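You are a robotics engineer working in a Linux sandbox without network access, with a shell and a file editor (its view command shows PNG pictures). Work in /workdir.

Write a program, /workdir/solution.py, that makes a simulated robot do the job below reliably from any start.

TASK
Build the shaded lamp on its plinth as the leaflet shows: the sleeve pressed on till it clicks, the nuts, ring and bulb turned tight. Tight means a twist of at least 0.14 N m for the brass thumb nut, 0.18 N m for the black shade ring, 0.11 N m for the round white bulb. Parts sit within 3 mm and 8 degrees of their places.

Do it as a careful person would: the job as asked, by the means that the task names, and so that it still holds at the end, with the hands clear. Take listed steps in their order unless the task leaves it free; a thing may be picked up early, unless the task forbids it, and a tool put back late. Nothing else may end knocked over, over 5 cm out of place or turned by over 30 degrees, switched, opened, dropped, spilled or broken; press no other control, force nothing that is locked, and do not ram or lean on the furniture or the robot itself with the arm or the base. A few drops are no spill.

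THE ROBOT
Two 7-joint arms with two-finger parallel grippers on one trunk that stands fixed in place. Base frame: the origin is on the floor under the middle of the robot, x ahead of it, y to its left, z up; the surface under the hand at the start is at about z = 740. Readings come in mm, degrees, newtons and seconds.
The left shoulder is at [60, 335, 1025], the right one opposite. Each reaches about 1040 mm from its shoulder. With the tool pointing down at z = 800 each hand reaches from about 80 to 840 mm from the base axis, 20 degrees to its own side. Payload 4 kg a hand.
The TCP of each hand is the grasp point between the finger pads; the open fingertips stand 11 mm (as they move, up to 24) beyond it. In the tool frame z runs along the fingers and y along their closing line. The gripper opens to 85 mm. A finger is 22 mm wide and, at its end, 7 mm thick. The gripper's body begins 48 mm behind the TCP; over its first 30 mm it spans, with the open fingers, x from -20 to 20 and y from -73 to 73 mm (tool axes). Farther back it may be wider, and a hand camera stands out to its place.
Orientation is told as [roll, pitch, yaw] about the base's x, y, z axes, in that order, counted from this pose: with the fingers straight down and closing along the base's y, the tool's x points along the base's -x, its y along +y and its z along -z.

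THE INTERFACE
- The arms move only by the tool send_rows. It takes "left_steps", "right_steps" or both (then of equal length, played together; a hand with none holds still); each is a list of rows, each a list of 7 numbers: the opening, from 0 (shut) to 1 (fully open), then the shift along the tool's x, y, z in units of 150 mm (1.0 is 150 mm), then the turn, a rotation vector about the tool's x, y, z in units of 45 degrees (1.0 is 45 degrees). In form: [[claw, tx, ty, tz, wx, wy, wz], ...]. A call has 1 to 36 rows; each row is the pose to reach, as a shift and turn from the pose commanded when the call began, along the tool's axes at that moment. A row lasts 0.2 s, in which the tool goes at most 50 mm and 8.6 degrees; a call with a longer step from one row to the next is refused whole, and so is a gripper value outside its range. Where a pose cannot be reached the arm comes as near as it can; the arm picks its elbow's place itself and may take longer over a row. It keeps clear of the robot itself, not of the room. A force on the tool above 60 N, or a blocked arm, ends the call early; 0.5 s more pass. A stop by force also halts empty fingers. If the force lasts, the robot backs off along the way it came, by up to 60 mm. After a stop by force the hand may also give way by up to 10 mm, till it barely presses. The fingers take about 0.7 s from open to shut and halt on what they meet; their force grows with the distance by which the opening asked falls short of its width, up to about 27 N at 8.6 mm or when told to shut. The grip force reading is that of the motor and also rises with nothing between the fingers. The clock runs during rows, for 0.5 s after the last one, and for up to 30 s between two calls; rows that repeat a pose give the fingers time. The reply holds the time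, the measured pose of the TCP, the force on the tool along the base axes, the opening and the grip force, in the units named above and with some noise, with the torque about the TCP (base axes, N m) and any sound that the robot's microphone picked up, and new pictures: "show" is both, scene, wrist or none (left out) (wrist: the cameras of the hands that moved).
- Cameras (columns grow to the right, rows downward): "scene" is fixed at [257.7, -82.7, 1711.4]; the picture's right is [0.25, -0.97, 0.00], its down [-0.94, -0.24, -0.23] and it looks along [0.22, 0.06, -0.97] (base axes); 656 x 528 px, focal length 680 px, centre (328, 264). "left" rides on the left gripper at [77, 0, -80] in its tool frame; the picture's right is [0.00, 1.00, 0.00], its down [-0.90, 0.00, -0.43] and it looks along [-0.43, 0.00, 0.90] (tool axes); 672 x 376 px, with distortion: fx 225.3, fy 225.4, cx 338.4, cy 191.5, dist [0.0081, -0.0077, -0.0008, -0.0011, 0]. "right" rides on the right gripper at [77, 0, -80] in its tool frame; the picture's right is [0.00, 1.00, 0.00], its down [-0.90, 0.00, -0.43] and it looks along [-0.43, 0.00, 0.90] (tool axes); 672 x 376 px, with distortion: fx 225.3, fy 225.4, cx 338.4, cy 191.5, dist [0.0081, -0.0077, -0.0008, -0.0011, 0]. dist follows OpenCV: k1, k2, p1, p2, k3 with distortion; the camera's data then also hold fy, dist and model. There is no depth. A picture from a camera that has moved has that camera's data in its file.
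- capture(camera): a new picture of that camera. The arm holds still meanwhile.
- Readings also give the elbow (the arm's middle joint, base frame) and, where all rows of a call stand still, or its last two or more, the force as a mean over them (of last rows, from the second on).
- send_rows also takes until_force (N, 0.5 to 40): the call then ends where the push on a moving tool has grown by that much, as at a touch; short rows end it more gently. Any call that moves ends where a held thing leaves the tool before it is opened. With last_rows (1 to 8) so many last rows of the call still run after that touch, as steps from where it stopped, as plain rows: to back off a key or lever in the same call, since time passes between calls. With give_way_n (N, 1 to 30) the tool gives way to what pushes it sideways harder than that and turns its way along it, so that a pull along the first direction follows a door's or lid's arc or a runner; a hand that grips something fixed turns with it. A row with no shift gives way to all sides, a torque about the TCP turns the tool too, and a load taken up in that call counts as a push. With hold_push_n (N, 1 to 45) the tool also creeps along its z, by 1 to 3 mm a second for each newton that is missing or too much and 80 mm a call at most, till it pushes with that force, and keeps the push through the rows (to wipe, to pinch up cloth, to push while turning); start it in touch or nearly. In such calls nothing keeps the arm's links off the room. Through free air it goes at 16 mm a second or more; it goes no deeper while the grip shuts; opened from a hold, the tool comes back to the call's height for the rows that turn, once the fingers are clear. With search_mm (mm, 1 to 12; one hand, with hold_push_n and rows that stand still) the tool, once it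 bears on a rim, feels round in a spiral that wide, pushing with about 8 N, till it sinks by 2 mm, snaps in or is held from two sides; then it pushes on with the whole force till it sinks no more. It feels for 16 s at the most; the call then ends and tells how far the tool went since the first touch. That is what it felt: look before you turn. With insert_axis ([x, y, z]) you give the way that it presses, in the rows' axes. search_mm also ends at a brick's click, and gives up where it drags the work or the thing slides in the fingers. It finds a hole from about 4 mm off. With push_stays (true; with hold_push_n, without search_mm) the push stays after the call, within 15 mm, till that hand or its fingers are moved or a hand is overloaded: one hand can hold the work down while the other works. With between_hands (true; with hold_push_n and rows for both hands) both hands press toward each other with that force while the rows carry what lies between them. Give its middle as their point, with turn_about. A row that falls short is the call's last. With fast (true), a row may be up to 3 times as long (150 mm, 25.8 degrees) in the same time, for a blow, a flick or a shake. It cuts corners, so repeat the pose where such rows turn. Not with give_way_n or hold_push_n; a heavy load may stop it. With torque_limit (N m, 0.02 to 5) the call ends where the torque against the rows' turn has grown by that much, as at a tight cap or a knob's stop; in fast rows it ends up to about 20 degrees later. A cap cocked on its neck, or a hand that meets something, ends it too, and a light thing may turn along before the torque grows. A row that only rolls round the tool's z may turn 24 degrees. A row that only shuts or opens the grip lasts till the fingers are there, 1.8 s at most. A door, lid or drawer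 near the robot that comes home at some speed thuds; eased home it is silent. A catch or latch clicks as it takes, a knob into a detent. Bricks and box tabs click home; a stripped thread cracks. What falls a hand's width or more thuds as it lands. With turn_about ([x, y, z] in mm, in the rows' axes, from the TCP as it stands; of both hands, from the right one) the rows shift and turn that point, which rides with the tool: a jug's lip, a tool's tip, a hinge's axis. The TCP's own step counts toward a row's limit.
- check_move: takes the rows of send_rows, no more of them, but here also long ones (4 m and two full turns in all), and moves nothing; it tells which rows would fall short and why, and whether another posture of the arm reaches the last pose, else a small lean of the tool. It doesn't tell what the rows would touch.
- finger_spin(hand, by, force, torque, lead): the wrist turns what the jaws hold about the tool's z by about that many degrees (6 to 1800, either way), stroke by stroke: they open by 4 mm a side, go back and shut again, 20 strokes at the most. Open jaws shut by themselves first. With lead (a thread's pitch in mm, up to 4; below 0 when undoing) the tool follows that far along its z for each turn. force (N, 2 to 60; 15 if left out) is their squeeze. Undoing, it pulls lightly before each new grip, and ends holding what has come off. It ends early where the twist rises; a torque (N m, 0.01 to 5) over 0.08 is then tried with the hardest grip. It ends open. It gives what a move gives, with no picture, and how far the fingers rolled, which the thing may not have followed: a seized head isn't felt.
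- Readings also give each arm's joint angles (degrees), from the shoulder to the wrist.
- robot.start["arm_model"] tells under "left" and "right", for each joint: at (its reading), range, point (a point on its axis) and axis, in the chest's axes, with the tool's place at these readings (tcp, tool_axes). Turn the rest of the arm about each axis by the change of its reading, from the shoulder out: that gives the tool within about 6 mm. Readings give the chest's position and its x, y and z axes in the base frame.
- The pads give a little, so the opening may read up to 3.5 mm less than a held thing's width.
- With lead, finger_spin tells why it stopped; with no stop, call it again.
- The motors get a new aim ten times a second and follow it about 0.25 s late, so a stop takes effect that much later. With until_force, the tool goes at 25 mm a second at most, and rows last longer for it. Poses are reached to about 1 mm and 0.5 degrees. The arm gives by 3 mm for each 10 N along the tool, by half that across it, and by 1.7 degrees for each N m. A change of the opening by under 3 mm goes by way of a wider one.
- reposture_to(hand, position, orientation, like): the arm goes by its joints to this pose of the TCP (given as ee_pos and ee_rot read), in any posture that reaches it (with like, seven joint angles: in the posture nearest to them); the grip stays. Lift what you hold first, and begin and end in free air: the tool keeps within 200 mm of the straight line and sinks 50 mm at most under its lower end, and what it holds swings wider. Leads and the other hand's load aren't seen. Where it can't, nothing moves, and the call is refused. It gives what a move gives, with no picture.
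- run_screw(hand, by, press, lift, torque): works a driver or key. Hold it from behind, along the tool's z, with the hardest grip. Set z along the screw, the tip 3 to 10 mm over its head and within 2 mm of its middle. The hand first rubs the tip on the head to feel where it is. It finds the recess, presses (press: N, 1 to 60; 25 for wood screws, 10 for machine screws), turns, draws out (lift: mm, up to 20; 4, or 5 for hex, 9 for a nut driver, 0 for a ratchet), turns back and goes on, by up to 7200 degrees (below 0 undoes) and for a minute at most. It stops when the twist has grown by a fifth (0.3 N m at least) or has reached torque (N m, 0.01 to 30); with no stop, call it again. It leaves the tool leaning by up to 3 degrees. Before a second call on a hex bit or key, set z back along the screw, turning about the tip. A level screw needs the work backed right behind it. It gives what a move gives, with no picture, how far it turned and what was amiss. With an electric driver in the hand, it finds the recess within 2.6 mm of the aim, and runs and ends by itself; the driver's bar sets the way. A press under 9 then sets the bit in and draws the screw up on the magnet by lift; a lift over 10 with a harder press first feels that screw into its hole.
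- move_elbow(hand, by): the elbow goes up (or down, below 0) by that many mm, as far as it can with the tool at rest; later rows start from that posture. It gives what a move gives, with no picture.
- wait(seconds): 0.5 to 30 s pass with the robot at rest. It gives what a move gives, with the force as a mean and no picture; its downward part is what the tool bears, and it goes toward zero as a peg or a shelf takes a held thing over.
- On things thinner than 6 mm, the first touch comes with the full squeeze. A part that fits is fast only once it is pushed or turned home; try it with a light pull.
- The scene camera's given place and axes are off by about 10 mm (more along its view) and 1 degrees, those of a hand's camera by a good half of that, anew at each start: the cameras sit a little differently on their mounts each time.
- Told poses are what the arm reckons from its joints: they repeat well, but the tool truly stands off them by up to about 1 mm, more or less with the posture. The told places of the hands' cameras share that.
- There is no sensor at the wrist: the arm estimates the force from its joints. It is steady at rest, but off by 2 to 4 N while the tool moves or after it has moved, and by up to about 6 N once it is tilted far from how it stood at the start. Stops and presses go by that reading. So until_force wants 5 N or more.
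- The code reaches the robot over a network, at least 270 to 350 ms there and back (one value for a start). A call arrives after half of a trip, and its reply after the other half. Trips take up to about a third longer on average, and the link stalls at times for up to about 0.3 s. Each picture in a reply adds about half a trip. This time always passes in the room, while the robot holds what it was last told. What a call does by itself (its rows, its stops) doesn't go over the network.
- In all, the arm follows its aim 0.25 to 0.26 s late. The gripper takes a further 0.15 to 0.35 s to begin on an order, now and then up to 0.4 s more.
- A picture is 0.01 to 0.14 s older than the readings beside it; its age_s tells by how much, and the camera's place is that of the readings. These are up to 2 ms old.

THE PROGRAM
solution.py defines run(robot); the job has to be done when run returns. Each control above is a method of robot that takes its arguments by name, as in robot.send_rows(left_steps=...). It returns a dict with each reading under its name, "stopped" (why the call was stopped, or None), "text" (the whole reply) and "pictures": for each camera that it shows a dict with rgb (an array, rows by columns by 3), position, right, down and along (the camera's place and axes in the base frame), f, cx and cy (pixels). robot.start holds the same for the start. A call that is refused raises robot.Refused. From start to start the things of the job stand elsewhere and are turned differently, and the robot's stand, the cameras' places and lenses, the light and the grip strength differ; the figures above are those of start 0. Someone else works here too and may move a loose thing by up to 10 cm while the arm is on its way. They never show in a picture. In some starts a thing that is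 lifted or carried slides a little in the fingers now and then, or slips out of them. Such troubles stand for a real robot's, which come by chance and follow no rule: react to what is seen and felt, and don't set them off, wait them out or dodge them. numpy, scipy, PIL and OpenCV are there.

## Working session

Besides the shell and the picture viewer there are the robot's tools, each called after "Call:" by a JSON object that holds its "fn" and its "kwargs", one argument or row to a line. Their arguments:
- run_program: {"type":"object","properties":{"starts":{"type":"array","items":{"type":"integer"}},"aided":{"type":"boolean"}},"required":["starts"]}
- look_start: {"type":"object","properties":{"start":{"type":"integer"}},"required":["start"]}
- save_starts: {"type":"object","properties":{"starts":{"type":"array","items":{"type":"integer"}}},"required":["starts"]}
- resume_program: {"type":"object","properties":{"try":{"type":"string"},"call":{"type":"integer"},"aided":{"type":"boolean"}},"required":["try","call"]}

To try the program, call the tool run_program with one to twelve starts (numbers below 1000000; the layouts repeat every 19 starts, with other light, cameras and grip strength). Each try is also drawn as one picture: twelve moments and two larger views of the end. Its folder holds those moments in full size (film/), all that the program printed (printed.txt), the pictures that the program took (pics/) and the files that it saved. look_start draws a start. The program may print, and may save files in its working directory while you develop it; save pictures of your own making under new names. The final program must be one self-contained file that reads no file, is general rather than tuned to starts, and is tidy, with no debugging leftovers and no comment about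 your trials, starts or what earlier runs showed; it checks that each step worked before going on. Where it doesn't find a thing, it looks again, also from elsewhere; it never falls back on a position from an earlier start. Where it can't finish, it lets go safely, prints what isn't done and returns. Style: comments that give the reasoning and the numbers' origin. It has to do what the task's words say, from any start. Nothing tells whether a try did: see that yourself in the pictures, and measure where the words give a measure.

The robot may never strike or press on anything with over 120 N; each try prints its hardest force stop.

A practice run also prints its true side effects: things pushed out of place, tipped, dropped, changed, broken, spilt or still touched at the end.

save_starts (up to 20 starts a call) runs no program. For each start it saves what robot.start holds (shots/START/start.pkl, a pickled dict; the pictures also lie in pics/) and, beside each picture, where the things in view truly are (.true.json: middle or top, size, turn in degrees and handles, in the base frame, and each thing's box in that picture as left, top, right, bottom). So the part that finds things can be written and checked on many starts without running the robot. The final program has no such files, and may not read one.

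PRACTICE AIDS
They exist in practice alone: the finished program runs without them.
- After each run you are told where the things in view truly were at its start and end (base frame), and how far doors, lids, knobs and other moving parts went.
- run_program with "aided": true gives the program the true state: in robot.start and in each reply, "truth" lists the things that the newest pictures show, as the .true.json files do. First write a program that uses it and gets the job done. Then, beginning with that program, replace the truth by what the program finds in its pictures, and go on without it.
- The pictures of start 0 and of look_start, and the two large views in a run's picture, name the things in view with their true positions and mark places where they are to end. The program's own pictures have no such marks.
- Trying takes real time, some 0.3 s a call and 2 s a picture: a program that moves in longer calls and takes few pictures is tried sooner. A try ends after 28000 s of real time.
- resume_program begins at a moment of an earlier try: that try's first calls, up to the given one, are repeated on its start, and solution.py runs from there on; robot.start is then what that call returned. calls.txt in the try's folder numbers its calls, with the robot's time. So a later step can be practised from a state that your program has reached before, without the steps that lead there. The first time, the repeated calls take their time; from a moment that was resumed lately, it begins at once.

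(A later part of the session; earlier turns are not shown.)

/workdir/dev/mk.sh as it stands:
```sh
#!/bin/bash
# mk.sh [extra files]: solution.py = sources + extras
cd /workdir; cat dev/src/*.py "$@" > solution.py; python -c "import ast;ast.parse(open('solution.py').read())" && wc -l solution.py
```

```bash
cd /workdir && cat dev/src/f_job.py
```

```text
# ---------------------------------------------------------------- choosing a grasp

def grasps(part, leaning):
    """Ways to hold a part, as (cost, grasp, hold): the tool's poses in the part's frame as the
    fingers close, and once they have lifted it. They close along the part's y. Leaning about
    that line, or holding the part off its middle, makes room."""
    height, width, beyond = part.grip

    def tool(point, axes, short=0):
        return Pose(point + (beyond - short - fingertip(width)) * axes[:, 2], axes)

    if part.shape is SHADE:
        # Too wide for the jaws, it is pinched by its wall, which leans by 49 degrees. Where there
        # is no room for so flat a hand, a steeper one tips the shade as it lifts it.
        return [(4 * (49 - lean), *[tool([54, 0, height], tool_axes(a, 0, 90)).spun(flip) for a in (lean, 49)])
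                for lean in (49, 41, 33) for flip in (0, 180)]
    ways = []
    for lean, aside, short in itertools.product(range(-170, 181, 10) if leaning else [0],
                                                (0, 15, -15, 30, -30) if part.shape is HOLDER else (0, 4, -4, 8, -8), (0, 2)):
        axes = tool_axes(pitch=lean)
        grasp = tool((height * UP if abs(lean) < 110 else part.shape.middle) + aside * axes[:, 0], axes, short)
        ways.append((0.3 * abs(lean) + (2 if part.shape.round else 1) * abs(aside) + 10 * short, grasp, grasp))
    return sorted(ways, key=lambda way: way[0])


@dataclass
class Plan:
    arm: Arm
    grasp: Pose
    hold: Pose
    width: float    # the most that the part measures between the pads
    opening: float
    start: Pose     # the part as it lies, and where it goes, each spun to suit the arm
    goal: Pose
    final: bool     # it goes onto the lamp, rather than onto the mat for a better hold


class Job:
    def __init__(self, robot):
        self.link = Link(robot)
        self.arms = [Arm(self.link, side) for side in ('left', 'right')]
        self.arm = self.arms[0]     # the one at work; the other keeps out of the way
        self.parts = kit()
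        self.plinth = Part('plinth', PLINTH, 'wood', (0, 0, 0), 0, None, home=True)
        self.bench = None

    def things(self, but=None):
        """All that is known to lie on the bench."""
        return [t for t in [self.plinth] + self.parts if t.pose is not None and t not in (but, self.arm.held)]

    def lamp(self):
        return [t for t in self.things() if t.home]

    def base_of(self, part):
        """The part that this one is centred by."""
        shape = PLINTH if part.shape in (HOLDER, NUT) else HOLDER if part.shape in (INSERT, SLEEVE) else SLEEVE
        return next(t for t in self.lamp() if t.shape is shape)

    def seat(self, part):
        base = self.base_of(part)
        return base.pose @ Pose(np.subtract(part.seat, base.seat))

    # ------------------------------------------------------------ getting about

    def use(self, arm):
        for other in self.arms:
            if other is not arm and other.pose.gap(other.rest)[0] > 30:
                self.arm = other
                self.park()
        self.arm = arm
        if arm and arm.flipped:
            self.straighten()

    def straighten(self):
        """Lifts the empty hand well clear, and takes a plain posture."""
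        arm = self.arm
        arm.send([arm.row(arm.aim.inverse() @ pose)
                  for pose in arm.route(arm.aim, arm.aim.shifted(max(1000 - arm.aim.p[2], 1) * UP), 25)])
        arm.unwind()

    def park(self):
        try:
            self.travel(self.arm.rest)
        except Trouble:
            self.straighten()
            self.travel(self.arm.rest)

    def headroom(self):
        """A function that tells how far the hand and its load would be above everything."""
        arm, above = self.arm, self.bench.relief(self.things(), 8)
        points = np.vstack([*hand_points(round(arm.width)), *([arm.in_hand(arm.held.shape.rims)] if arm.held else [])])
        return lambda pose: above(pose(points)).min()

    def travel(self, goal):
        """Goes straight to the goal, rising over what is in the way from a row before it to a
        row behind it. A load is carried as low as is clear, so that it can't fall far."""
        arm, room = self.arm, self.headroom()
        step, clear = (20, 12 + arm.held.grip[2]) if arm.held else (35, 15)
        line = [arm.aim] + arm.route(arm.aim, goal, step)
        z, rows = np.array([pose.p[2] for pose in line]), np.arange(len(line))
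        apart = abs(rows[:, None] - rows)
        least = (z + clear - [room(pose) for pose in line] - step * np.maximum(apart - 1, 0)).max(1)
        heights = np.maximum(least, np.clip(z[[0, -1]] - step * apart[:, [0, -1]], z.min(), None).max(1) if arm.held else z)
        path = [pose.shifted(rise * UP) for pose, rise in zip(line, heights - z)]
        up, down = (bool(rise > 0.5) for rise in (heights - z)[[0, -1]])
        # A corner's pose is given twice, or the arm, which lags, would cut it.
        arm.follow((arm.route(line[0], path[0], step) + path[:1]) * up + path[1:]
                   + (path[-1:] + arm.route(path[-1], goal, step)) * down)

    # ------------------------------------------------------------ looking

    def look(self, pose, aim):
        """Three pictures of the aim: from 65 mm to either side of the tool's pose, and from there."""
        arm, room, views = self.arm, self.headroom(), []
        side = 65 * unit(np.cross(UP, aim - pose([77, 0, -80])))
        side *= 1 if side @ (arm.pose.p - pose.p) > 0 else -1
        back = self.bench.board.R[:, 0]
        for shift in (side, -side, 0 * side):
            if arm.held:    # not over the gap behind the plinth, where a hand could not follow it
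                shift = shift - max(shift @ back - 10, 0) * back
            place = pose.shifted(shift)
            if arm.strain(place) == math.inf:
                place = pose.shifted(0.4 * shift + 25 * UP)
            try:
                self.travel(place.shifted(max(16 - room(place), 0) * UP))
            except Trouble as trouble:
                if 'fell short' not in str(trouble) or not np.any(shift):
                    raise
            views.append(arm.view())
            if arm.held and np.any(shift):
                views[-1].block((arm.pose @ arm.in_hand)(arm.held.shape.rims))
        return views

    def look_round(self, arm, askew=0):
        """Pictures of the arm's half of the bench from all sides. The fingers pass over the
        tallest part, the standing bulb."""
        self.use(arm)
        arm.grip(85)
        board, views = self.bench.board, []
        for u, v, yaw, pitch, roll, distance in ((0, 60, 20, 5, 0, 330), (50, 0, 20, 0, 18, 240), (70, 180, 20, -8, 0, 250),
                                                 (-90, 190, 40, 8, 0, 230), (0, 220, 95, 0, 0, 250),
                                                 (-90, 170, 160, -5, 0, 260), (-80, 20, 190, -5, 10, 260)):
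            aim, places = board([u, v * arm.out, BOARD.height]), []
            for more_yaw, more_pitch, farther in itertools.product((0, 25, -25, 50), (0, 12, -12), (0, 50, 100)):
                R = board.R @ tool_axes(roll * arm.out, pitch + more_pitch, (yaw + askew + more_yaw) * arm.out)
                place = Pose(aim - R @ ([77, 0, -80] + (distance + farther) * np.array([-0.27, 0, 0.96])), R)
                cost = arm.strain(place) + 0.4 * abs(more_yaw) + abs(more_pitch) + 0.3 * farther
                if cost < math.inf and place.p[2] > board.p[2] + 130:
                    places.append((cost, place))
            if places:
                try:
                    self.travel(min(places, key=lambda p: p[0])[1])
                except Trouble as trouble:
                    if 'fell short' not in str(trouble):
                        raise
                views.append(arm.view())
        return views

    def survey(self):
        """Finds the board, calibrates both hand cameras on it, and finds the plinth and the parts."""
        views = {arm: [arm.view(self.link.reading['pictures'][arm.side])] for arm in self.arms}
        for x in (400, 520, 300):
            for arm in self.arms:
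                arm.unwind(x)
                views[arm].append(arm.view())
                arm.mat = mat_colour(views[arm])
                for view in views[arm]:
                    view.mat, view.maps = arm.mat, {}
            board = find_board(sum(views.values(), []), TABLE)
            if board:
                break
        else:
            raise Trouble('the work board is not to be seen')
        self.bench, spots = Bench(board, np.zeros((0, 3))), []
        for arm in self.arms:
            views[arm] = views[arm][-1:]
            for askew in (0, 30):
                views[arm] += self.look_round(arm, askew)
                calibration = calibrate(views[arm])
                if calibration:
                    arm.mount = calibration[0]
                    spots.append(calibration[1])
                    break
            else:
                raise Trouble(f'the {arm.side} camera shows too little to calibrate it')
        every = sum(views.values(), [])
        board = find_board(every, TABLE) or board
        for way in board.R.T[:2]:
            board = best_fit(BOARD, board, np.outer((0, 4.5, -4.5), way), every, (5, 5, 3), (0.01, 0.01, 2))[0]

        # Calibration leaves a camera's place along the tool unsure by 2 mm, so both cameras are
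        # made to agree on the board's height: the table's stated one, if they bear that out.
        heights = [fit(BOARD, board, views[arm], (2, 2, 3), (0.01, 0.01, 0.3), 2.5)[0].p[2] for arm in self.arms]
        board.p[2] = TABLE if abs(np.mean(heights) - TABLE) < 3.5 else np.mean(heights)
        mat = board(sheet_of_points(np.arange(-110, 110, 6), np.arange(-255, 255, 6), BOARD.height))
        for arm, height in zip(self.arms, heights):
            arm.mount[:3] += (height - board.p[2]) * np.array([0, -0.43, 0.9])
            shown = [(view, *view.project(mat)) for view in views[arm]]
            arm.mat = np.median(np.vstack([lookup(v.rgb, uv)[v.sees(uv, d) & (d < 380)] for v, uv, d in shown]), 0)
            for view in views[arm]:
                view.remount(arm.mount)
                view.mat, view.maps = arm.mat, {}
        board = fit(BOARD, board, every, (2, 2, 0.01), (0.01, 0.01, 0.5), 2)[0]
        self.bench = Bench(board, np.vstack(spots))
        self.plinth.pose, share, _ = fit(PLINTH, board @ Pose([PLINTH_BACK, 0, BOARD.height], turn(UP, 90)),
                                         every, (1.5, 1.5, 0.3), (0.01, 0.01, 1), 2)
        if share < 0.25:
            raise Trouble('the plinth is not in its blocks')
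        self.find_missing(every)
        if any(part.pose is None for part in self.parts):
            self.find_missing(every + sum((self.look_round(arm, 45) for arm in self.arms[::-1]), []))

    def places(self, round_about=None, radius=0):
        """Points within some radius, or over the lamp's end of the table, up to the next board."""
        board = self.bench.board
        u, v, _ = (10, 0, 0) if round_about is None else board.inverse()(round_about)
        far_u, far_v = (180, 288) if round_about is None else (radius, radius)
        return board(sheet_of_points(np.arange(u - far_u, u + far_u, 3), np.arange(v - far_v, v + far_v, 3), 0))

    def find_missing(self, views):
        """The big parts go first, so that a small one is not taken for a feature of theirs."""
        for part in sorted(self.parts, key=lambda p: -p.shape.size):
            if part.pose is None:
                part.pose = locate(part, views, self.bench, self.things(), self.places())

    def find(self, part, views):
        """Looks for a loose part as far round its last place as it may have been moved, then all
        over the bench."""
        was, part.pose, part.lost_at = part.pose, None, part.pose or part.lost_at
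        if was:
            part.pose = locate(part, views, self.bench, self.things(), self.places(was(part.shape.middle), 130), was)
            if part.pose:
                return
        views = list(views)
        for askew, arm in itertools.product((0, 45), sorted(self.arms, key=lambda a: a is not self.arm)):
            views += self.look_round(arm, askew)
            self.find_missing(views)
            if part.pose:
                return
        raise Blocked(f'the {part.name} is not to be seen')

    def keep_track(self, views, but):
        """Follows any other loose part that should show in these pictures and has been moved."""
        for part in self.things(but):
            middle = part.pose(part.shape.middle)
            shown = [v for v in views if v.sees(*v.project(middle)) and np.linalg.norm(v.pose.p - middle) < 300]
            if not part.home and len(shown) > 1 and likeness(part, middle[None], part.pose.R[None], shown)[0][0] < 0.3:
                part.pose = locate(part, views, self.bench, self.things(part), self.places(middle, 130)) or part.pose

    def find_lamp(self, part, views, covers=()):
        """Measures anew, with the hand as it is now held, the part that this one is centred by."""
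        base, lamp = self.base_of(part), self.lamp()
        covers = [t for t in lamp if t not in (base, part)] + list(covers)
        pose, share, amount = fit(base.shape, base.pose, views, (1.5, 1.5, 1), (0.01, 0.01, 0.01 if base.shape.round else 0.7), 3, covers)
        if share > 0.2:
            x, y, _ = base.pose.R.T @ pose.R[:, 0]      # it stays level, and its height is known
            moved = Pose([*pose.p[:2], 0], turn(UP, math.degrees(math.atan2(y, x)))) @ Pose(base.pose.p * [-1, -1, 0])
            for thing in lamp:
                thing.pose = moved @ thing.pose

    def see_held(self, view):
        """Measures how the part sits in the fingers. One picture can't tell near from far, but the
        pads fix it sideways and it can only have slid downward."""
        arm, part = self.arm, self.arm.held
        expected, tries = arm.pose @ arm.in_hand, []
        shift, twist = ((3, 3, 3), (6, 6, 6)) if part.shape is SHADE else ((0.15, 0.7, 4), (0.5, 4, 0.3))
        for slid in (0, 4, 8):
            pose, share, _ = fit(part.shape, expected.shifted(-slid * UP), [view], shift, twist, 4, axes=arm.pose.R)
            tries.append((share - 0.01 * slid, pose))
        share, pose = max(tries, key=lambda t: t[0])
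        if share > 0.25:
            if part.shape is not SHADE and angle(pose.axis, expected.axis) < 4:
                pose = fit(part.shape, Pose(pose(part.shape.middle) - expected.R @ part.shape.middle, expected.R),
                           [view], shift, (0.01,) * 3, 2, axes=arm.pose.R)[0]
            arm.in_hand = arm.pose.inverse() @ pose

    # ------------------------------------------------------------ planning

    def free_spots(self, part):
        """A few new places on the mat with room round them, near the plinth, which both arms reach."""
        points = self.bench.board(sheet_of_points(np.arange(-135, 136, 5), np.arange(-280, 281, 5), BOARD.height))
< truncated lines 284-405 >
....in_hand = part, Pose(off) @ plan.hold.inverse()
        part.pose = plan.start
        return plan

    def let_go(self):
        """Opens a little and draws back along the fingers, which clears the shade's rim too."""
        arm, part = self.arm, self.arm.held
        part.pose, arm.held = arm.pose @ arm.in_hand, None
        arm.grip(max(part.grip[1], arm.width) + 8)
        arm.move(arm.pose @ Pose(-35 * UP), 12)

    def set_down(self, goal):
        arm = self.arm
        self.travel((goal @ arm.in_hand.inverse()).shifted(20 * UP))
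        before = arm.in_hand
        self.see_held(arm.view())
        slid = (arm.pose @ before).p[2] - (arm.pose @ arm.in_hand).p[2]
        arm.feel((goal @ before.inverse()).shifted((max(slid, 0) - 1) * UP))
        self.let_go()

    def make_room(self, part):
        """Moves one more loose part that may hide this one or hem it in: the nearest first, or
        the tallest if this one has never been seen."""
        near = part.pose or part.lost_at
        loose = [t for t in self.things(part) if not t.home and t not in part.cleared]
        if loose:
            other = min(loose, key=lambda t: t.pose.gap(near)[0] - t.shape.radius if near else -t.shape.height)
            part.cleared += (other,)
            self.set_down(self.pick_up(other, False).goal)

    def put_on(self, part, spun):
        """Lowers the held part onto the lamp. If it stops on a rim, it is lifted, and tried again
        after a new look, a little to one side."""
        arm = self.arm
        # A nut is set on its stud. The ring and the bulb are let go 3 mm short of their thread:
        # as that takes hold it jerks them, which in a hard grip can pop the sleeve's catch.
        short = 3 if part.shape in (RING, BULB) else 0
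        level = (part.thread.length if part.thread else 0) + short
        aside = [(0, 0)] + [(r * math.cos(a), r * math.sin(a)) for r, first in ((1.0, 0), (1.9, 0.8))
                            for a in first + np.arange(4) * math.pi / 2]

        def tool(height, x=0, y=0):
            return Pose(self.seat(part).p + [x, y, height], spun.R) @ arm.in_hand.inverse()

        for x, y in aside:
            views = self.look(tool(part.entry + 18), self.seat(part).p)
            self.see_held(views[-1])
            views[-1].block((arm.pose @ arm.in_hand)(part.shape.rims))
            self.find_lamp(part, views)
            if not part.shape.round:
                spun = min((self.seat(part).spun(s) for s in (0, 180)), key=lambda seat: seat.gap(spun)[1])
            arm.move(tool(part.entry + 4, x, y))
            arm.feel(tool(level - (0 if short else 2.5), x, y), 6)
            left = (arm.pose @ arm.in_hand).p[2] - self.seat(part).p[2] - level
            if part.shape is SLEEVE and left < 5 and not self.link.clicked:
                arm.feel(tool(-7, x, y), 18, 1)
            if part.shape is NUT and left < 3.5:
                # It may stand on the stud's tip, only 2 mm higher: a small stir lets it drop on.
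                arm.follow([arm.aim.shifted(turn(UP, a) @ [1.2 * (a < 400), 0, -1.5]) for a in range(0, 406, 45)])
            if self.link.clicked if part.shape is SLEEVE else left < 3.5:
                part.placed, part.tight, part.left = True, False, level - short
                return self.let_go()
            arm.move(arm.pose.shifted((part.entry + 6 - level - left) * UP), 8)
        raise Trouble(f'the {part.name} does not go on')

    def over(self, point):
        """Chooses the arm, and the upright pose of its tool with the TCP at that point."""
        poses = [(arm.strain(pose) + 0.05 * arm.pose.gap(pose)[1] + 15 * (arm is not self.arm), arm, pose)
                 for arm in self.arms for pose in (Pose(point, tool_axes(yaw=yaw)) for yaw in range(0, 360, 15))]
        _, arm, pose = min(poses, key=lambda p: p[0])
        self.use(arm)
        return pose

    def inspect(self, part):
        """How far above its seat the part stands on the lamp; None if it is not there."""
        pose = self.over(self.seat(part).p + (part.shape.height + 55) * UP)
        self.arm.grip(max(self.arm.opening, 60))
        views = self.look(pose, self.seat(part).p)
        part.home = False
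        self.find_lamp(part, views, [part])
        seat, lamp = self.seat(part), self.lamp()
        travel = part.thread.length if part.thread else 3
        tilt = 0.01 if part.shape is BULB else 3    # its ball is all that shows
        pose, share, _ = best_fit(part.shape, seat, np.outer((0, travel / 2, travel), UP), views, (1.5, 1.5, 3), (tilt, tilt, 0.5), 3, lamp)
        off = seat.inverse() @ pose
        # The lamp's other edges make this up to 0.6; the part itself makes it 0.9 or more.
        sure = share + 0.5 * likeness(part, pose(part.shape.middle)[None], pose.R[None], views)[0][0]
        if sure < 0.7 or math.hypot(*off.p[:2]) > 3.5 or off.tilt > 10:
            part.placed = False
            self.find(part, views)
            return None
        part.pose = seat.shifted(off.p[2] * UP)
        return off.p[2]

    def reach_round(self, part, left):
        """Brings the open fingers down round a part that stands on the lamp, that far above its
        seat. Returns where the TCP is to be when the part is home."""
        height, width, beyond = part.grip
        pose = self.over(self.seat(part).p + (height - beyond + fingertip(width) + left) * UP)
        arm = self.arm
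        arm.grip(width + 8)
        self.travel(pose.shifted((part.shape.height - height + beyond + 16) * UP))
        if arm.feel(pose, 9, 3):
            raise Trouble(f'the fingers met something on the way to the {part.name}')
        return pose.p - left * UP

    def draw_off(self, part):
        self.arm.grip(part.grip[1] + 8)
        self.arm.move(self.arm.aim.shifted(40 * UP))

    def find_axis(self, part):
        """Where the part's axis is, to 0.2 mm, from a stroke with the hand open round it. The
        camera's error cancels between pictures half a turn apart, and so does the arm's sticking
        in the mean of its readings."""
        arm, views, strays = self.arm, [], []
        arm.rewind()
        for degrees in (15, 90, 90, 90):
            arm.roll(degrees)
            views.append(arm.view())
            strays.append(arm.pose.p - arm.aim.p)
        arm.aim = arm.aim.shifted(np.mean(strays, 0))
        pose, share, _ = fit(part.shape, part.pose, views, (2, 2, 2), (0.01,) * 3, 3, self.lamp())
        return (pose if share > 0.2 else part.pose).p[:2]

    def screw(self, part, seen):
        """Runs the part down its thread, of which so much was seen to be left, and tightens it.

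        The arm's joints stick and slip by half a mm, and the sleeve's catch lets go when 3 N push
        the bulb aside, or 5 N the ring. Hence a well centred hand, and a grip light enough to
        slide while the part runs free; only the last few degrees are turned in a firm one. The
        grip caps the twist, so nothing can be stripped."""
        thread, width, smooth = part.thread, part.grip[1], part.shape is BULB
        # Light strokes go on past the seat, but not on the ring: slipping over its flats jolts it.
        margin, light, firm = 45 if part.shape is RING else -60, thread.light, thread.firm
        part.left = max(part.left, seen - 1.5)
        home, arm = self.reach_round(part, max(part.left, 0)), self.arm
        home[:2] = self.find_axis(part)
        least = min(part.left, 0) - 1.5 * thread.pitch
        for _ in range(30):
            free = part.left / thread.pitch * 360 - margin
            need = min(free, 300) if free > 20 else 30 if smooth else 90
            if arm.wound + 0.9 * need > 150:
                arm.rewind()
            arm.move(Pose(home + max(part.left, 0) * UP, swing(arm.aim.axis, -UP) @ arm.aim.R))
            if free > 20:
                arm.squeeze(width, light)
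                rolled = arm.roll(need, thread.pitch)
                lack = np.clip(thread.light - arm.grip_force, -0.5, 1.5) * smooth
                light, firm = light + lack, firm + lack
                arm.grip(width + 7)
            elif part.shape is NUT:
                # The proof: its eight flats, 1.6 mm narrower than its corners, force the pads apart
                # as they slip round it. That takes 8.4 mm times their squeeze, even with no friction.
                arm.squeeze(width - 1.4, firm)
                widths, rolled = [arm.width], 0
                while rolled < need - 5 and not part.tight:
                    rolled += arm.roll(15, 0, 5)
                    widths.append(arm.width)
                    part.tight = arm.width > min(widths) + 0.8 and rolled > 50
                arm.grip(width + 7)
            else:
                arm.squeeze(width, firm)
                rolled = arm.roll(14, 0, 4) if smooth else arm.roll(need, thread.pitch * (part.left > 0), 4, torque_limit=0.18)
                # The proof: 2.5 mm more at the pads wind the arm up till they slip. The reading is
                # off by 0.1 N m, but nearly alike with the fingers shut and open.
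                arm.roll(math.degrees(5 / width), 0, 5)
                twist, force = arm.twist(), arm.grip_force
                arm.grip(width + 7)
                twist -= arm.twist()
                part.tight = twist > thread.tight + 0.04 and force > 0.85 * thread.firm
                seated = twist > thread.tight / 2
                firm += np.clip(thread.firm * (1.3 if seated else 1) - force, -1, 3)
                if smooth and not seated:
                    margin -= 120
            part.left -= rolled / 360 * thread.pitch
            if part.tight or part.left < least or self.sleeve_is_loose():
                break
        self.draw_off(part)

    def take_off(self, part, left):
        """Lays a part that sits upside down on the lamp back on the mat."""
        self.reach_round(part, left)
        arm, over = self.arm, Pose(part.shape.height * UP, turn([0, 1, 0], 180))
        goal = Pose(self.free_spots(part)[0], part.pose.R) @ over
        arm.grip(0)
        part.pose, part.placed = part.pose @ over, False
        arm.held, arm.in_hand = part, arm.pose.inverse() @ part.pose
        self.set_down(goal)

    def sleeve_is_loose(self):
        return any(part.placed for part in self.parts if part.shape is SLEEVE) and not self.link.clicked

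    def click_home(self):
        """Presses the sleeve on again. Its catch takes only after it has been lifted clear, which
        is done by the topmost part that is fixed to it."""
        part = [part for part in self.parts if part.placed and part.shape in (SLEEVE, RING, BULB)][-1]
        left = self.inspect(part)
        if left is None:
            raise Trouble(f'the {part.name} is no longer on the lamp')
        self.reach_round(part, left)
        arm = self.arm
        pose = Pose([*self.find_axis(part), arm.aim.p[2]], arm.aim.R)
        arm.move(pose)
        arm.grip(0)
        arm.move(pose.shifted(12 * UP), 3)
        arm.feel(pose.shifted(-UP), 12)
        if part.shape is BULB:
            # A push through the bulb tips the sleeve, so the fingertips go past it onto the ring.
            arm.grip(48)
            ring = self.parts[-2]
            pose = pose.shifted((self.seat(ring).p[2] + RING.height + fingertip(48) - pose.p[2]) * UP)
            arm.feel(pose, 10, 3)
        if not self.link.clicked:
            arm.feel(pose.shifted(-10 * UP), 18, 1)
        arm.send([arm.row(arm.aim.inverse() @ pose.shifted(2 * UP))], 'left the tool')
        self.draw_off(part)

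    def mount(self, part):
        """One of the leaflet's steps, taken on from wherever the part has got to."""
        if self.sleeve_is_loose():
            self.click_home()
        left = self.inspect(part) if part.placed else None
        if left is None:
            for _ in range(4):
                plan = self.pick_up(part)
                if plan.final:
                    break
                self.set_down(plan.goal)
            else:
                raise Trouble(f'the {part.name} will not stand upright')
            self.put_on(part, plan.goal)
            left = self.inspect(part)
        if left is not None and part.thread and not part.tight and not self.sleeve_is_loose():
            sunk = left < part.left - part.thread.length / 2
            self.screw(part, left)
            left = self.inspect(part)
            if sunk and left is not None and not part.tight and not self.sleeve_is_loose():
                self.take_off(part, left)
                raise Trouble('it dropped past its thread and turns freely, so it is upside down')
        if self.sleeve_is_loose():
            raise Trouble("the sleeve's catch let go")
        if left is None or left > 2.5:
            part.placed = left is not None and part.thread is not None
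            part.tight = False
            raise Trouble(f'the {part.name} is not on its seat')
        if part.thread and not part.tight:
            raise Trouble(f'the {part.name} is not yet tight')
        part.home = True

    def recover(self):
        """Leaves the hand empty, clear and in a plain posture. What it held goes back where it lay."""
        arm, part = self.arm, self.arm.held
        if part and arm.width < max(part.grip[1] - 6, 1):
            part.pose, arm.held = arm.pose @ arm.in_hand, None      # it slipped out near here
            if part is next(p for p in self.parts if not p.home) and math.hypot(*(part.pose.p - self.seat(part).p)[:2]) < 50:
                part.placed, part.left = True, part.thread.length if part.thread else 0     # it may have fallen into place
        if arm.held:
            self.set_down(part.pose)
        else:
            arm.grip(max(arm.opening, arm.width + 7 * (arm.width > arm.opening + 1), 5))
        self.straighten()

    def build(self):
        self.survey()
        for part in self.parts:
            last = None
            for _ in range(TRIES):
                try:
                    if last:
                        self.recover()
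                    if isinstance(last, Blocked):
                        self.make_room(part)
                    self.mount(part)
                    break
                except Trouble as trouble:
                    last = trouble
                    print(f'The {part.name} is not on yet: {trouble}.')
            else:
                raise Trouble(f'{TRIES} tries at the {part.name} failed')
            print(f'The {part.name} is on.')


def run(robot):
    job = Job(robot)
    try:
        job.build()
        print('The lamp is built.')
    except Trouble as trouble:
        print(f'Stopped: {trouble}. Not done:', ', '.join(part.name for part in job.parts if not part.home))
    try:
        if job.bench:
            if not job.parts[-1].home:
                job.recover()
            job.use(None)
    except Trouble as trouble:
        print(f'The hands are not parked: {trouble}.')
```

```bash
cd /workdir && sed -n 280,410p dev/src/f_job.py && cat dev/hooks.py && dev/mk.sh dev/hooks.py
```

```text
    def free_spots(self, part):
        """A few new places on the mat with room round them, near the plinth, which both arms reach."""
        points = self.bench.board(sheet_of_points(np.arange(-135, 136, 5), np.arange(-280, 281, 5), BOARD.height))
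        flat = abs(self.bench.relief(self.things(), 0)(points)) < 0.5
        room = 5 * cv2.distanceTransform(np.uint8(flat), cv2.DIST_L2, 5) - part.shape.radius * (1 if part.shape.round else 0.6)
        merit = np.minimum(room, 35) - 0.08 * np.linalg.norm(points - self.plinth.pose.p, axis=2)
        spots = []
        for _ in range(3):
            spots.append(points[np.unravel_index(merit.argmax(), merit.shape)])
            merit[np.linalg.norm(points - spots[-1], axis=2) < 50] = -1e3
        return spots

    def goals(self, part, final):
        """Where a part may be put next, as (cost, pose)."""
        spins = range(0, 360, 15 if final else 30) if part.shape.round else (0, 180)
        if final:
            return [(0, self.seat(part).spun(spin)) for spin in spins]
        # Let go within 15 degrees of upright, all but the bulb settle so. One that is upside down can't
        # be turned over in one go: it is laid on its side first, or at least moved to where it can be.
        tilts = [(0, 0)]
        if part.shape.round:
            tilts += ([(15, 15)] * (part.shape is not BULB) + [(60, 90), (70, 100)] * (part.pose.tilt > 115)
                      + [(200, 90), (250, 180)] * (part.pose.tilt > 45))
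        goals = []
        for (rank, spot), (cost, tilt), spin in itertools.product(enumerate(self.free_spots(part)), tilts, spins):
            for sign in (1, -1) if tilt else (1,):
                R = self.plinth.pose.spun(spin).R @ turn([0, 1, 0], sign * tilt)
                middle = spot - ((part.shape.rims - part.shape.middle) @ R[2]).min() * UP
                goals.append((cost + 4 * rank, Pose(middle - R @ part.shape.middle, R)))
        return goals

    def options(self, part, final, margin):
        """Plans to take the part to a goal, cheapest first. The pads keep that margin from other things."""
        tight, wide = (self.bench.relief(self.things(part), margin + more) for more in (0, 5.5))

        def weigh(arm, tool, opening):
            """The cost of having the open hand there, and how much higher it would have to be."""
            lean = angle(tool.axis, -UP)
            cost = arm.strain(tool) + 0.3 * lean if lean < 62 else math.inf
            if cost == math.inf:
                return cost, 0
            pads, body = hand_points(round(opening))
            pads = tool(np.vstack([pads, hand_points(round(width))[0], pads - 30 * UP]))
            body = tool(np.vstack([body, body - 30 * UP]) if lean > 10 else body)
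            gap = min(tight(pads).min() - 1, wide(body).min() - 3)
            return cost + 15 * (wide(pads).min() < min(gap, 0)), max(-gap, 0)

        goals, options = self.goals(part, final), []
        starts = [part.pose.spun(spin) for spin in (range(0, 360, 15) if part.shape.round else (0, 180))]
        for (own, grasp, hold), arm in itertools.product(grasps(part, not final or part.shape is BULB), self.arms):
            if len(options) > 12 and own > options[12][0] - 10:
                break
            # Leaning pads may come to lie on the sleeve's flange.
            width = 2 * SLEEVE.radius if part.shape is SLEEVE and angle(grasp.axis, -UP) > 25 else part.grip[1]
            openings = [(0, 10 + grasp.gap(hold)[1] / 4)] if part.shape is SHADE else [(0, width + 18), (12, width + 8)]
            picks = []
            for start, (extra, opening) in itertools.product(starts, openings):
                cost, low = weigh(arm, start @ grasp, opening)
                if cost < math.inf and low < 2.5:
                    # What has been tried on it where it still lies has failed.
                    cost += sum(max(45 - max(pose.gap(start @ grasp)) - abs(other - opening), 0) for pose, other in part.tried)
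                    picks.append((cost + extra + 25 * low + 0.06 * arm.pose.gap(start @ grasp)[1], start, opening))
            picks = sorted(picks, key=lambda p: p[0])[:3]
            puts = []
            for extra, goal in goals if picks else ():
                cost, low = weigh(arm, goal @ hold, width + 8)
                if cost < math.inf and low < (2.5 if final else 7) + (part.thread.length if final and part.thread else 0):
                    turned = abs(arm.posture(goal @ hold)[0] - arm.posture(picks[0][1] @ grasp)[0])
                    puts.append((cost + extra + 8 * low + 0.03 * turned, goal if final else goal.shifted(low * UP)))
            for (a, start, opening), (b, goal) in itertools.product(picks, sorted(puts, key=lambda p: p[0])[:2]):
                options.append((own + a + b + 10 * (arm is not self.arm), Plan(arm, grasp, hold, width, opening, start, goal, final)))
            options.sort(key=lambda o: o[0])
        return [plan for _, plan in options]

    def plan(self, part, wanted):
        """Straight onto the lamp if it can be; else onto the mat first; at a pinch brushing past
        its neighbours. A tilted nut always goes by the mat, as it must sit true in the fingers."""
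        direct = wanted and not (part.shape is NUT and part.pose.tilt > 12)
        for margin, final in itertools.product((1.5, -2), (True, False) if direct else (False,)):
            for plan in self.options(part, final, margin)[:12]:
                arm, there = plan.arm, plan.start @ plan.grasp
                self.use(arm)
                stops = [arm.pose, there @ Pose(-55 * UP), there, there.shifted(40 * UP),
                         (plan.goal @ plan.hold).shifted((part.entry + 20) * UP), plan.goal @ plan.hold]
                if arm.reaches(sum((arm.route(a, b) for a, b in zip(stops, stops[1:])), [])):
                    return plan
        return None

    # ------------------------------------------------------------ handling

    def pick_up(self, part, wanted=True):
        """Looks at the part from where the hand starts its approach, as it may have been moved.
        One that is not yet wanted on the lamp is only taken aside."""
        if part.pose is None:
            self.find(part, [])
        for looks in range(4):
            plan, middle = self.plan(part, wanted), part.pose(part.shape.middle)
            ready = plan.start @ plan.grasp @ Pose(-55 * UP) if plan else self.over(middle + 90 * UP)
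            arm = self.arm
            arm.grip(plan.opening if plan else 85)
            far, turned = arm.pose.gap(ready)
            if looks == 3 or looks and far < 35 and turned < 25:
                break
            views = self.look(ready, middle)
            self.find(part, views)
            self.keep_track(views, part)
        if not plan:
            raise Blocked(f'neither hand can get at the {part.name}')
        there = plan.start @ plan.grasp
        self.travel(ready)
        part.tried += ((there, plan.opening),)
        met = arm.feel(there, 9, 4)
        if met and arm.pose.gap(there)[0] > 3.5:
            arm.move(ready)
            raise Trouble(f'the fingers met something on the way to the {part.name}')
        if met:
            arm.move(arm.pose.shifted(UP))
        off = (arm.pose.inverse() @ there).p * [1, 0, 1]   # closing centres it along y
        arm.grip(0)
        if not max(part.grip[1] - 3.5, 1.2) < arm.width < plan.width + 3 + plan.grasp.gap(plan.hold)[1] / 4:
            trouble = Trouble(f'the fingers closed to {arm.width} mm on the {part.name}')
            arm.grip(plan.opening)
            arm.move(ready)
            raise trouble
        arm.held, arm.in_hand = part, Pose(off) @ plan.hold.inverse()
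        part.pose = plan.start
        return plan

    def let_go(self):
        """Opens a little and draws back along the fingers, which clears the shade's rim too."""


# ======== development hooks
import builtins, time, os, traceback, pickle, resource
_log = open('log.txt', 'w'); _T0 = time.time(); _J = [None]
def L(*a): builtins.print('%4.0f/%4.0f' % (_J[0].link.reading['time'] if _J[0] else 0, time.time() - _T0), *a, file=_log, flush=True)
def print(*a): L('##', *a); (str(a[0]).startswith(('The lamp', 'Stopped', 'The hands')) and builtins.print(*[str(x)[:110] for x in a]))
def r1(x): return np.round(x, 1).tolist()
_KEY = {'plinth': 'lamp plinth', 'holder': 'porcelain', 'thumb nut': 'thumb nut', 'insert': 'contact insert', 'sleeve': 'sleeve', 'shade': 'enamel', 'shade ring': 'shade ring', 'bulb': 'white bulb'}
_TR = {}
def vs(part, pose):
    if pose is None: return 'NONE'
    c = pose(part.shape.height / 2 * UP); s = f'{r1(c)} tilt {pose.tilt:.0f}'
    T = [t for t in _TR.get('now', []) if _KEY[part.name] in t['name']]
    if T:
        t = min(T, key=lambda t: np.linalg.norm(c - t['centre'])); s += f" | err {r1(c - t['centre'])} true tilt {t['tilt']}"
    return s
_call = Link.__call__; _N = [0]; _JF = [5]
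def call(self, control, **kw):
    try: r = _call(self, control, **kw)
    except Trouble as t: L('  REFUSED', t); raise
    _N[0] += 1
    if r.get('truth'): _TR['now'] = r['truth']
    side = kw.get('hand') or kw.get('camera') or ('left' if 'left_steps' in kw else 'right' if 'right_steps' in kw else _J[0].arm.side)
    ex = [x[:170] for x in r['text'].split('\n') if not x.startswith(('left_', 'right_', 'time', 'chest', 'left joints', 'right joints', 'every row', 'stopped'))]
    if control == 'check_move':
        if ex: L('   check', ex)
    elif control == 'capture': L('   pic', side)
    else:
        g = self.reading; rows = kw.get(side + '_steps', [])
        L(f'   {_N[0]} {side[0].upper()} {control if control != "send_rows" else len(rows)}', 'f%d' % kw['until_force'] if 'until_force' in kw else '', g[side + '_ee_pos'], g[side + '_ee_rot'], 'F', g[side + '_ft_force'], 'Tz', g[side + '_torque'][2], 'w', g[side + '_grip_width'], g[side + '_finger_force'], 'j', np.round(g[side + '_joint angles']).astype(int).tolist()[_JF[0]:], (r['stopped'] or '').replace('the force on the tool changed by as much as was asked', 'TOUCH').replace('the commanded pose', 'cmd')[11:110], ex or '')
    return r
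Link.__call__ = call
_send = Arm.send
def send(self, rows, *a, **o):
    told = self.aim @ Pose(np.multiply(rows[-1][1:4], 150), turn(rows[-1][4:], 45))
    r = _send(self, rows, *a, **o); _E.append(self.pose.p - told.p)
    if not r and np.linalg.norm(_E[-1]) > 1.5: L('      off', r1(_E[-1]))
    return r
_E = []; Arm.send = send
_fit = fit; _F = [None]
def fit(shape, pose, views, *a, **k):
    r = _fit(shape, pose, views, *a, **k); _F[0] = r; _F.append(r); del _F[1:-6]; return r
_locate = locate
def locate(part, views, bench, others, places, was=None):
    t = time.time(); p = _locate(part, views, bench, others, places, was)
    L('  locate', part.name, places.shape[:2], vs(part, p), '%.1fs' % (time.time() - t)); return p
def hook(name, before=None, after=None):
    f = getattr(Job, name)
    def g(self, *a, **k):
        L(' >', name, *[x.name for x in a if isinstance(x, Part)])
        s = before(self, *a) if before else None
        try: r = f(self, *a, **k)
        except Trouble as t: L(' !', name, t); raise
        if after: L(' <', name, after(self, r, s, *a))
        return r
    setattr(Job, name, g)
hook('survey', after=lambda j, r, s: f'board {r1(j.bench.board.p)} foot {j.bench.foot.round(2)} mounts {[r1(a.mount) for a in j.arms]} plinth {r1(j.plinth.pose.p)}')
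hook('plan', after=lambda j, p, s, part, *a: p and f'{p.arm.side} final {p.final} lean {angle(p.grasp.axis, -UP):.0f} grasp {r1(p.grasp.p)} open {p.opening:.0f} picktilt {angle((p.start @ p.grasp).axis, -UP):.0f} posture {r1(p.arm.posture(p.start @ p.grasp))} -> {r1(p.goal.p)} tilt {p.goal.tilt:.0f} posture {r1(p.arm.posture(p.goal @ p.hold))}')
hook('find_lamp', before=lambda j, part, *a: j.base_of(part).pose, after=lambda j, r, s, part, *a: f'{j.base_of(part).name} moved {r1(j.base_of(part).pose.p - s.p)} {s.gap(j.base_of(part).pose)[1]:.2f}deg share {_F[0][1]:.2f} n {_F[0][2]:.0f} ' + vs(j.base_of(part), j.base_of(part).pose))
hook('see_held', before=lambda j, v: j.arm.in_hand, after=lambda j, r, s, v: f'moved {r1(j.arm.in_hand(j.arm.held.shape.middle) - s(j.arm.held.shape.middle))} {angle(s.axis, j.arm.in_hand.axis):.1f}deg shares {[round(float(f[1]), 2) for f in _F[-4:]]} ' + vs(j.arm.held, j.arm.pose @ j.arm.in_hand))
hook('inspect', after=lambda j, r, s, part: f'left {r if r is None else round(float(r), 1)} shares {[round(float(f[1]), 2) for f in _F[-3:]]} ' + vs(part, part.pose))
hook('screw', after=lambda j, r, s, part, *a: f'tight {part.tight} left {part.left:.1f}')
hook('find_axis', after=lambda j, r, s, part: f'{np.round(r, 2)} was {r1(part.pose.p)} z {_F[0][0].p[2]:.1f} share {_F[0][1]:.2f} ' + vs(part, _F[0][0]))
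_tw = Arm.twist; _TW = []
def twist(self):
    _TW.append(_tw(self))
    if len(_TW) % 2 == 0: L('  PROOF', round(_TW[-2] - _TW[-1], 2), self.link.clicked)
    return _TW[-1]
Arm.twist = twist
for _n in ("make_room", "take_off", "pick_up", 'put_on', 'set_down', 'recover', 'look_round', 'click_home', 'straighten'): hook(_n)
def _state(j):
    P = lambda p: None if p is None else (p.p, p.R)
    return dict(board=P(j.bench.board), foot=j.bench.foot, things=[(P(t.pose), t.placed, t.home, t.left, t.tight) for t in [j.plinth] + j.parts], arm=j.arms.index(j.arm),
                arms=[(a.mount, a.mat, P(a.aim), a.opening, a.strength) for a in j.arms], clicked=j.link.clicked, n=_N[0])
def _load(j, f):
    s = pickle.load(open(f, 'rb')); P = lambda p: None if p is None else Pose(*p); b = P(s['board']); _N[0] = s['n']
    y = np.linspace(-100, 100, 40); j.bench = Bench(b, b(np.c_[s['foot'][0] + s['foot'][1] * y + 50 * math.tan(math.radians(36)), y, 0 * y + 50]))
    for t, (p, *r) in zip([j.plinth] + j.parts, s['things']): t.pose = P(p); t.placed, t.home, t.left, t.tight = r
    for a, (m, mat, aim, o, st) in zip(j.arms, s['arms']): a.mount, a.mat, a.aim, a.opening, a.strength = m, mat, P(aim), o, st
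    j.arm, j.link.clicked = j.arms[s['arm']], s['clicked']
_mount = Job.mount
def mount(self, part):
    pickle.dump(_state(self), open(f'state_{_N[0]}.pkl', 'wb')); L('=== mount', part.name, 'at call', _N[0]); _mount(self, part)
Job.mount = mount
_init = Job.__init__
def init(self, robot): _init(self, robot); _J[0] = self
Job.__init__ = init
_run = run
def run(robot):
    try: _run(robot)
    except Exception: L(traceback.format_exc()); builtins.print(traceback.format_exc()[-600:])
    L('aim error median', np.median(np.abs(_E), 0).round(2))
_find = Job.find
def find(self, part, views):
    if views and _TR.get('now') and (part.pose is None or part.pose.tilt > 3 or any(_KEY[part.name] in t['name'] and (t['tilt'] > 3 or np.linalg.norm(part.pose(part.shape.height / 2 * UP) - t['centre']) > 6 and part.shape is not NUT) for t in _TR['now']) or part.shape in (NUT, INSERT)):
        V = [dict(rgb=cv2.imencode('.png', v.rgb)[1], f=v.f, centre=v.centre, K=v.K, size=v.size, pose=(v.pose.p, v.pose.R), free=v.free, mat=v.mat) for v in views]
        pickle.dump(dict(state=_state(self), part=self.parts.index(part), views=V, truth=_TR['now']), open(f'find_{_N[0]}.pkl', 'wb'))
    return _find(self, part, views)
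Job.find = find
1789 solution.py
```

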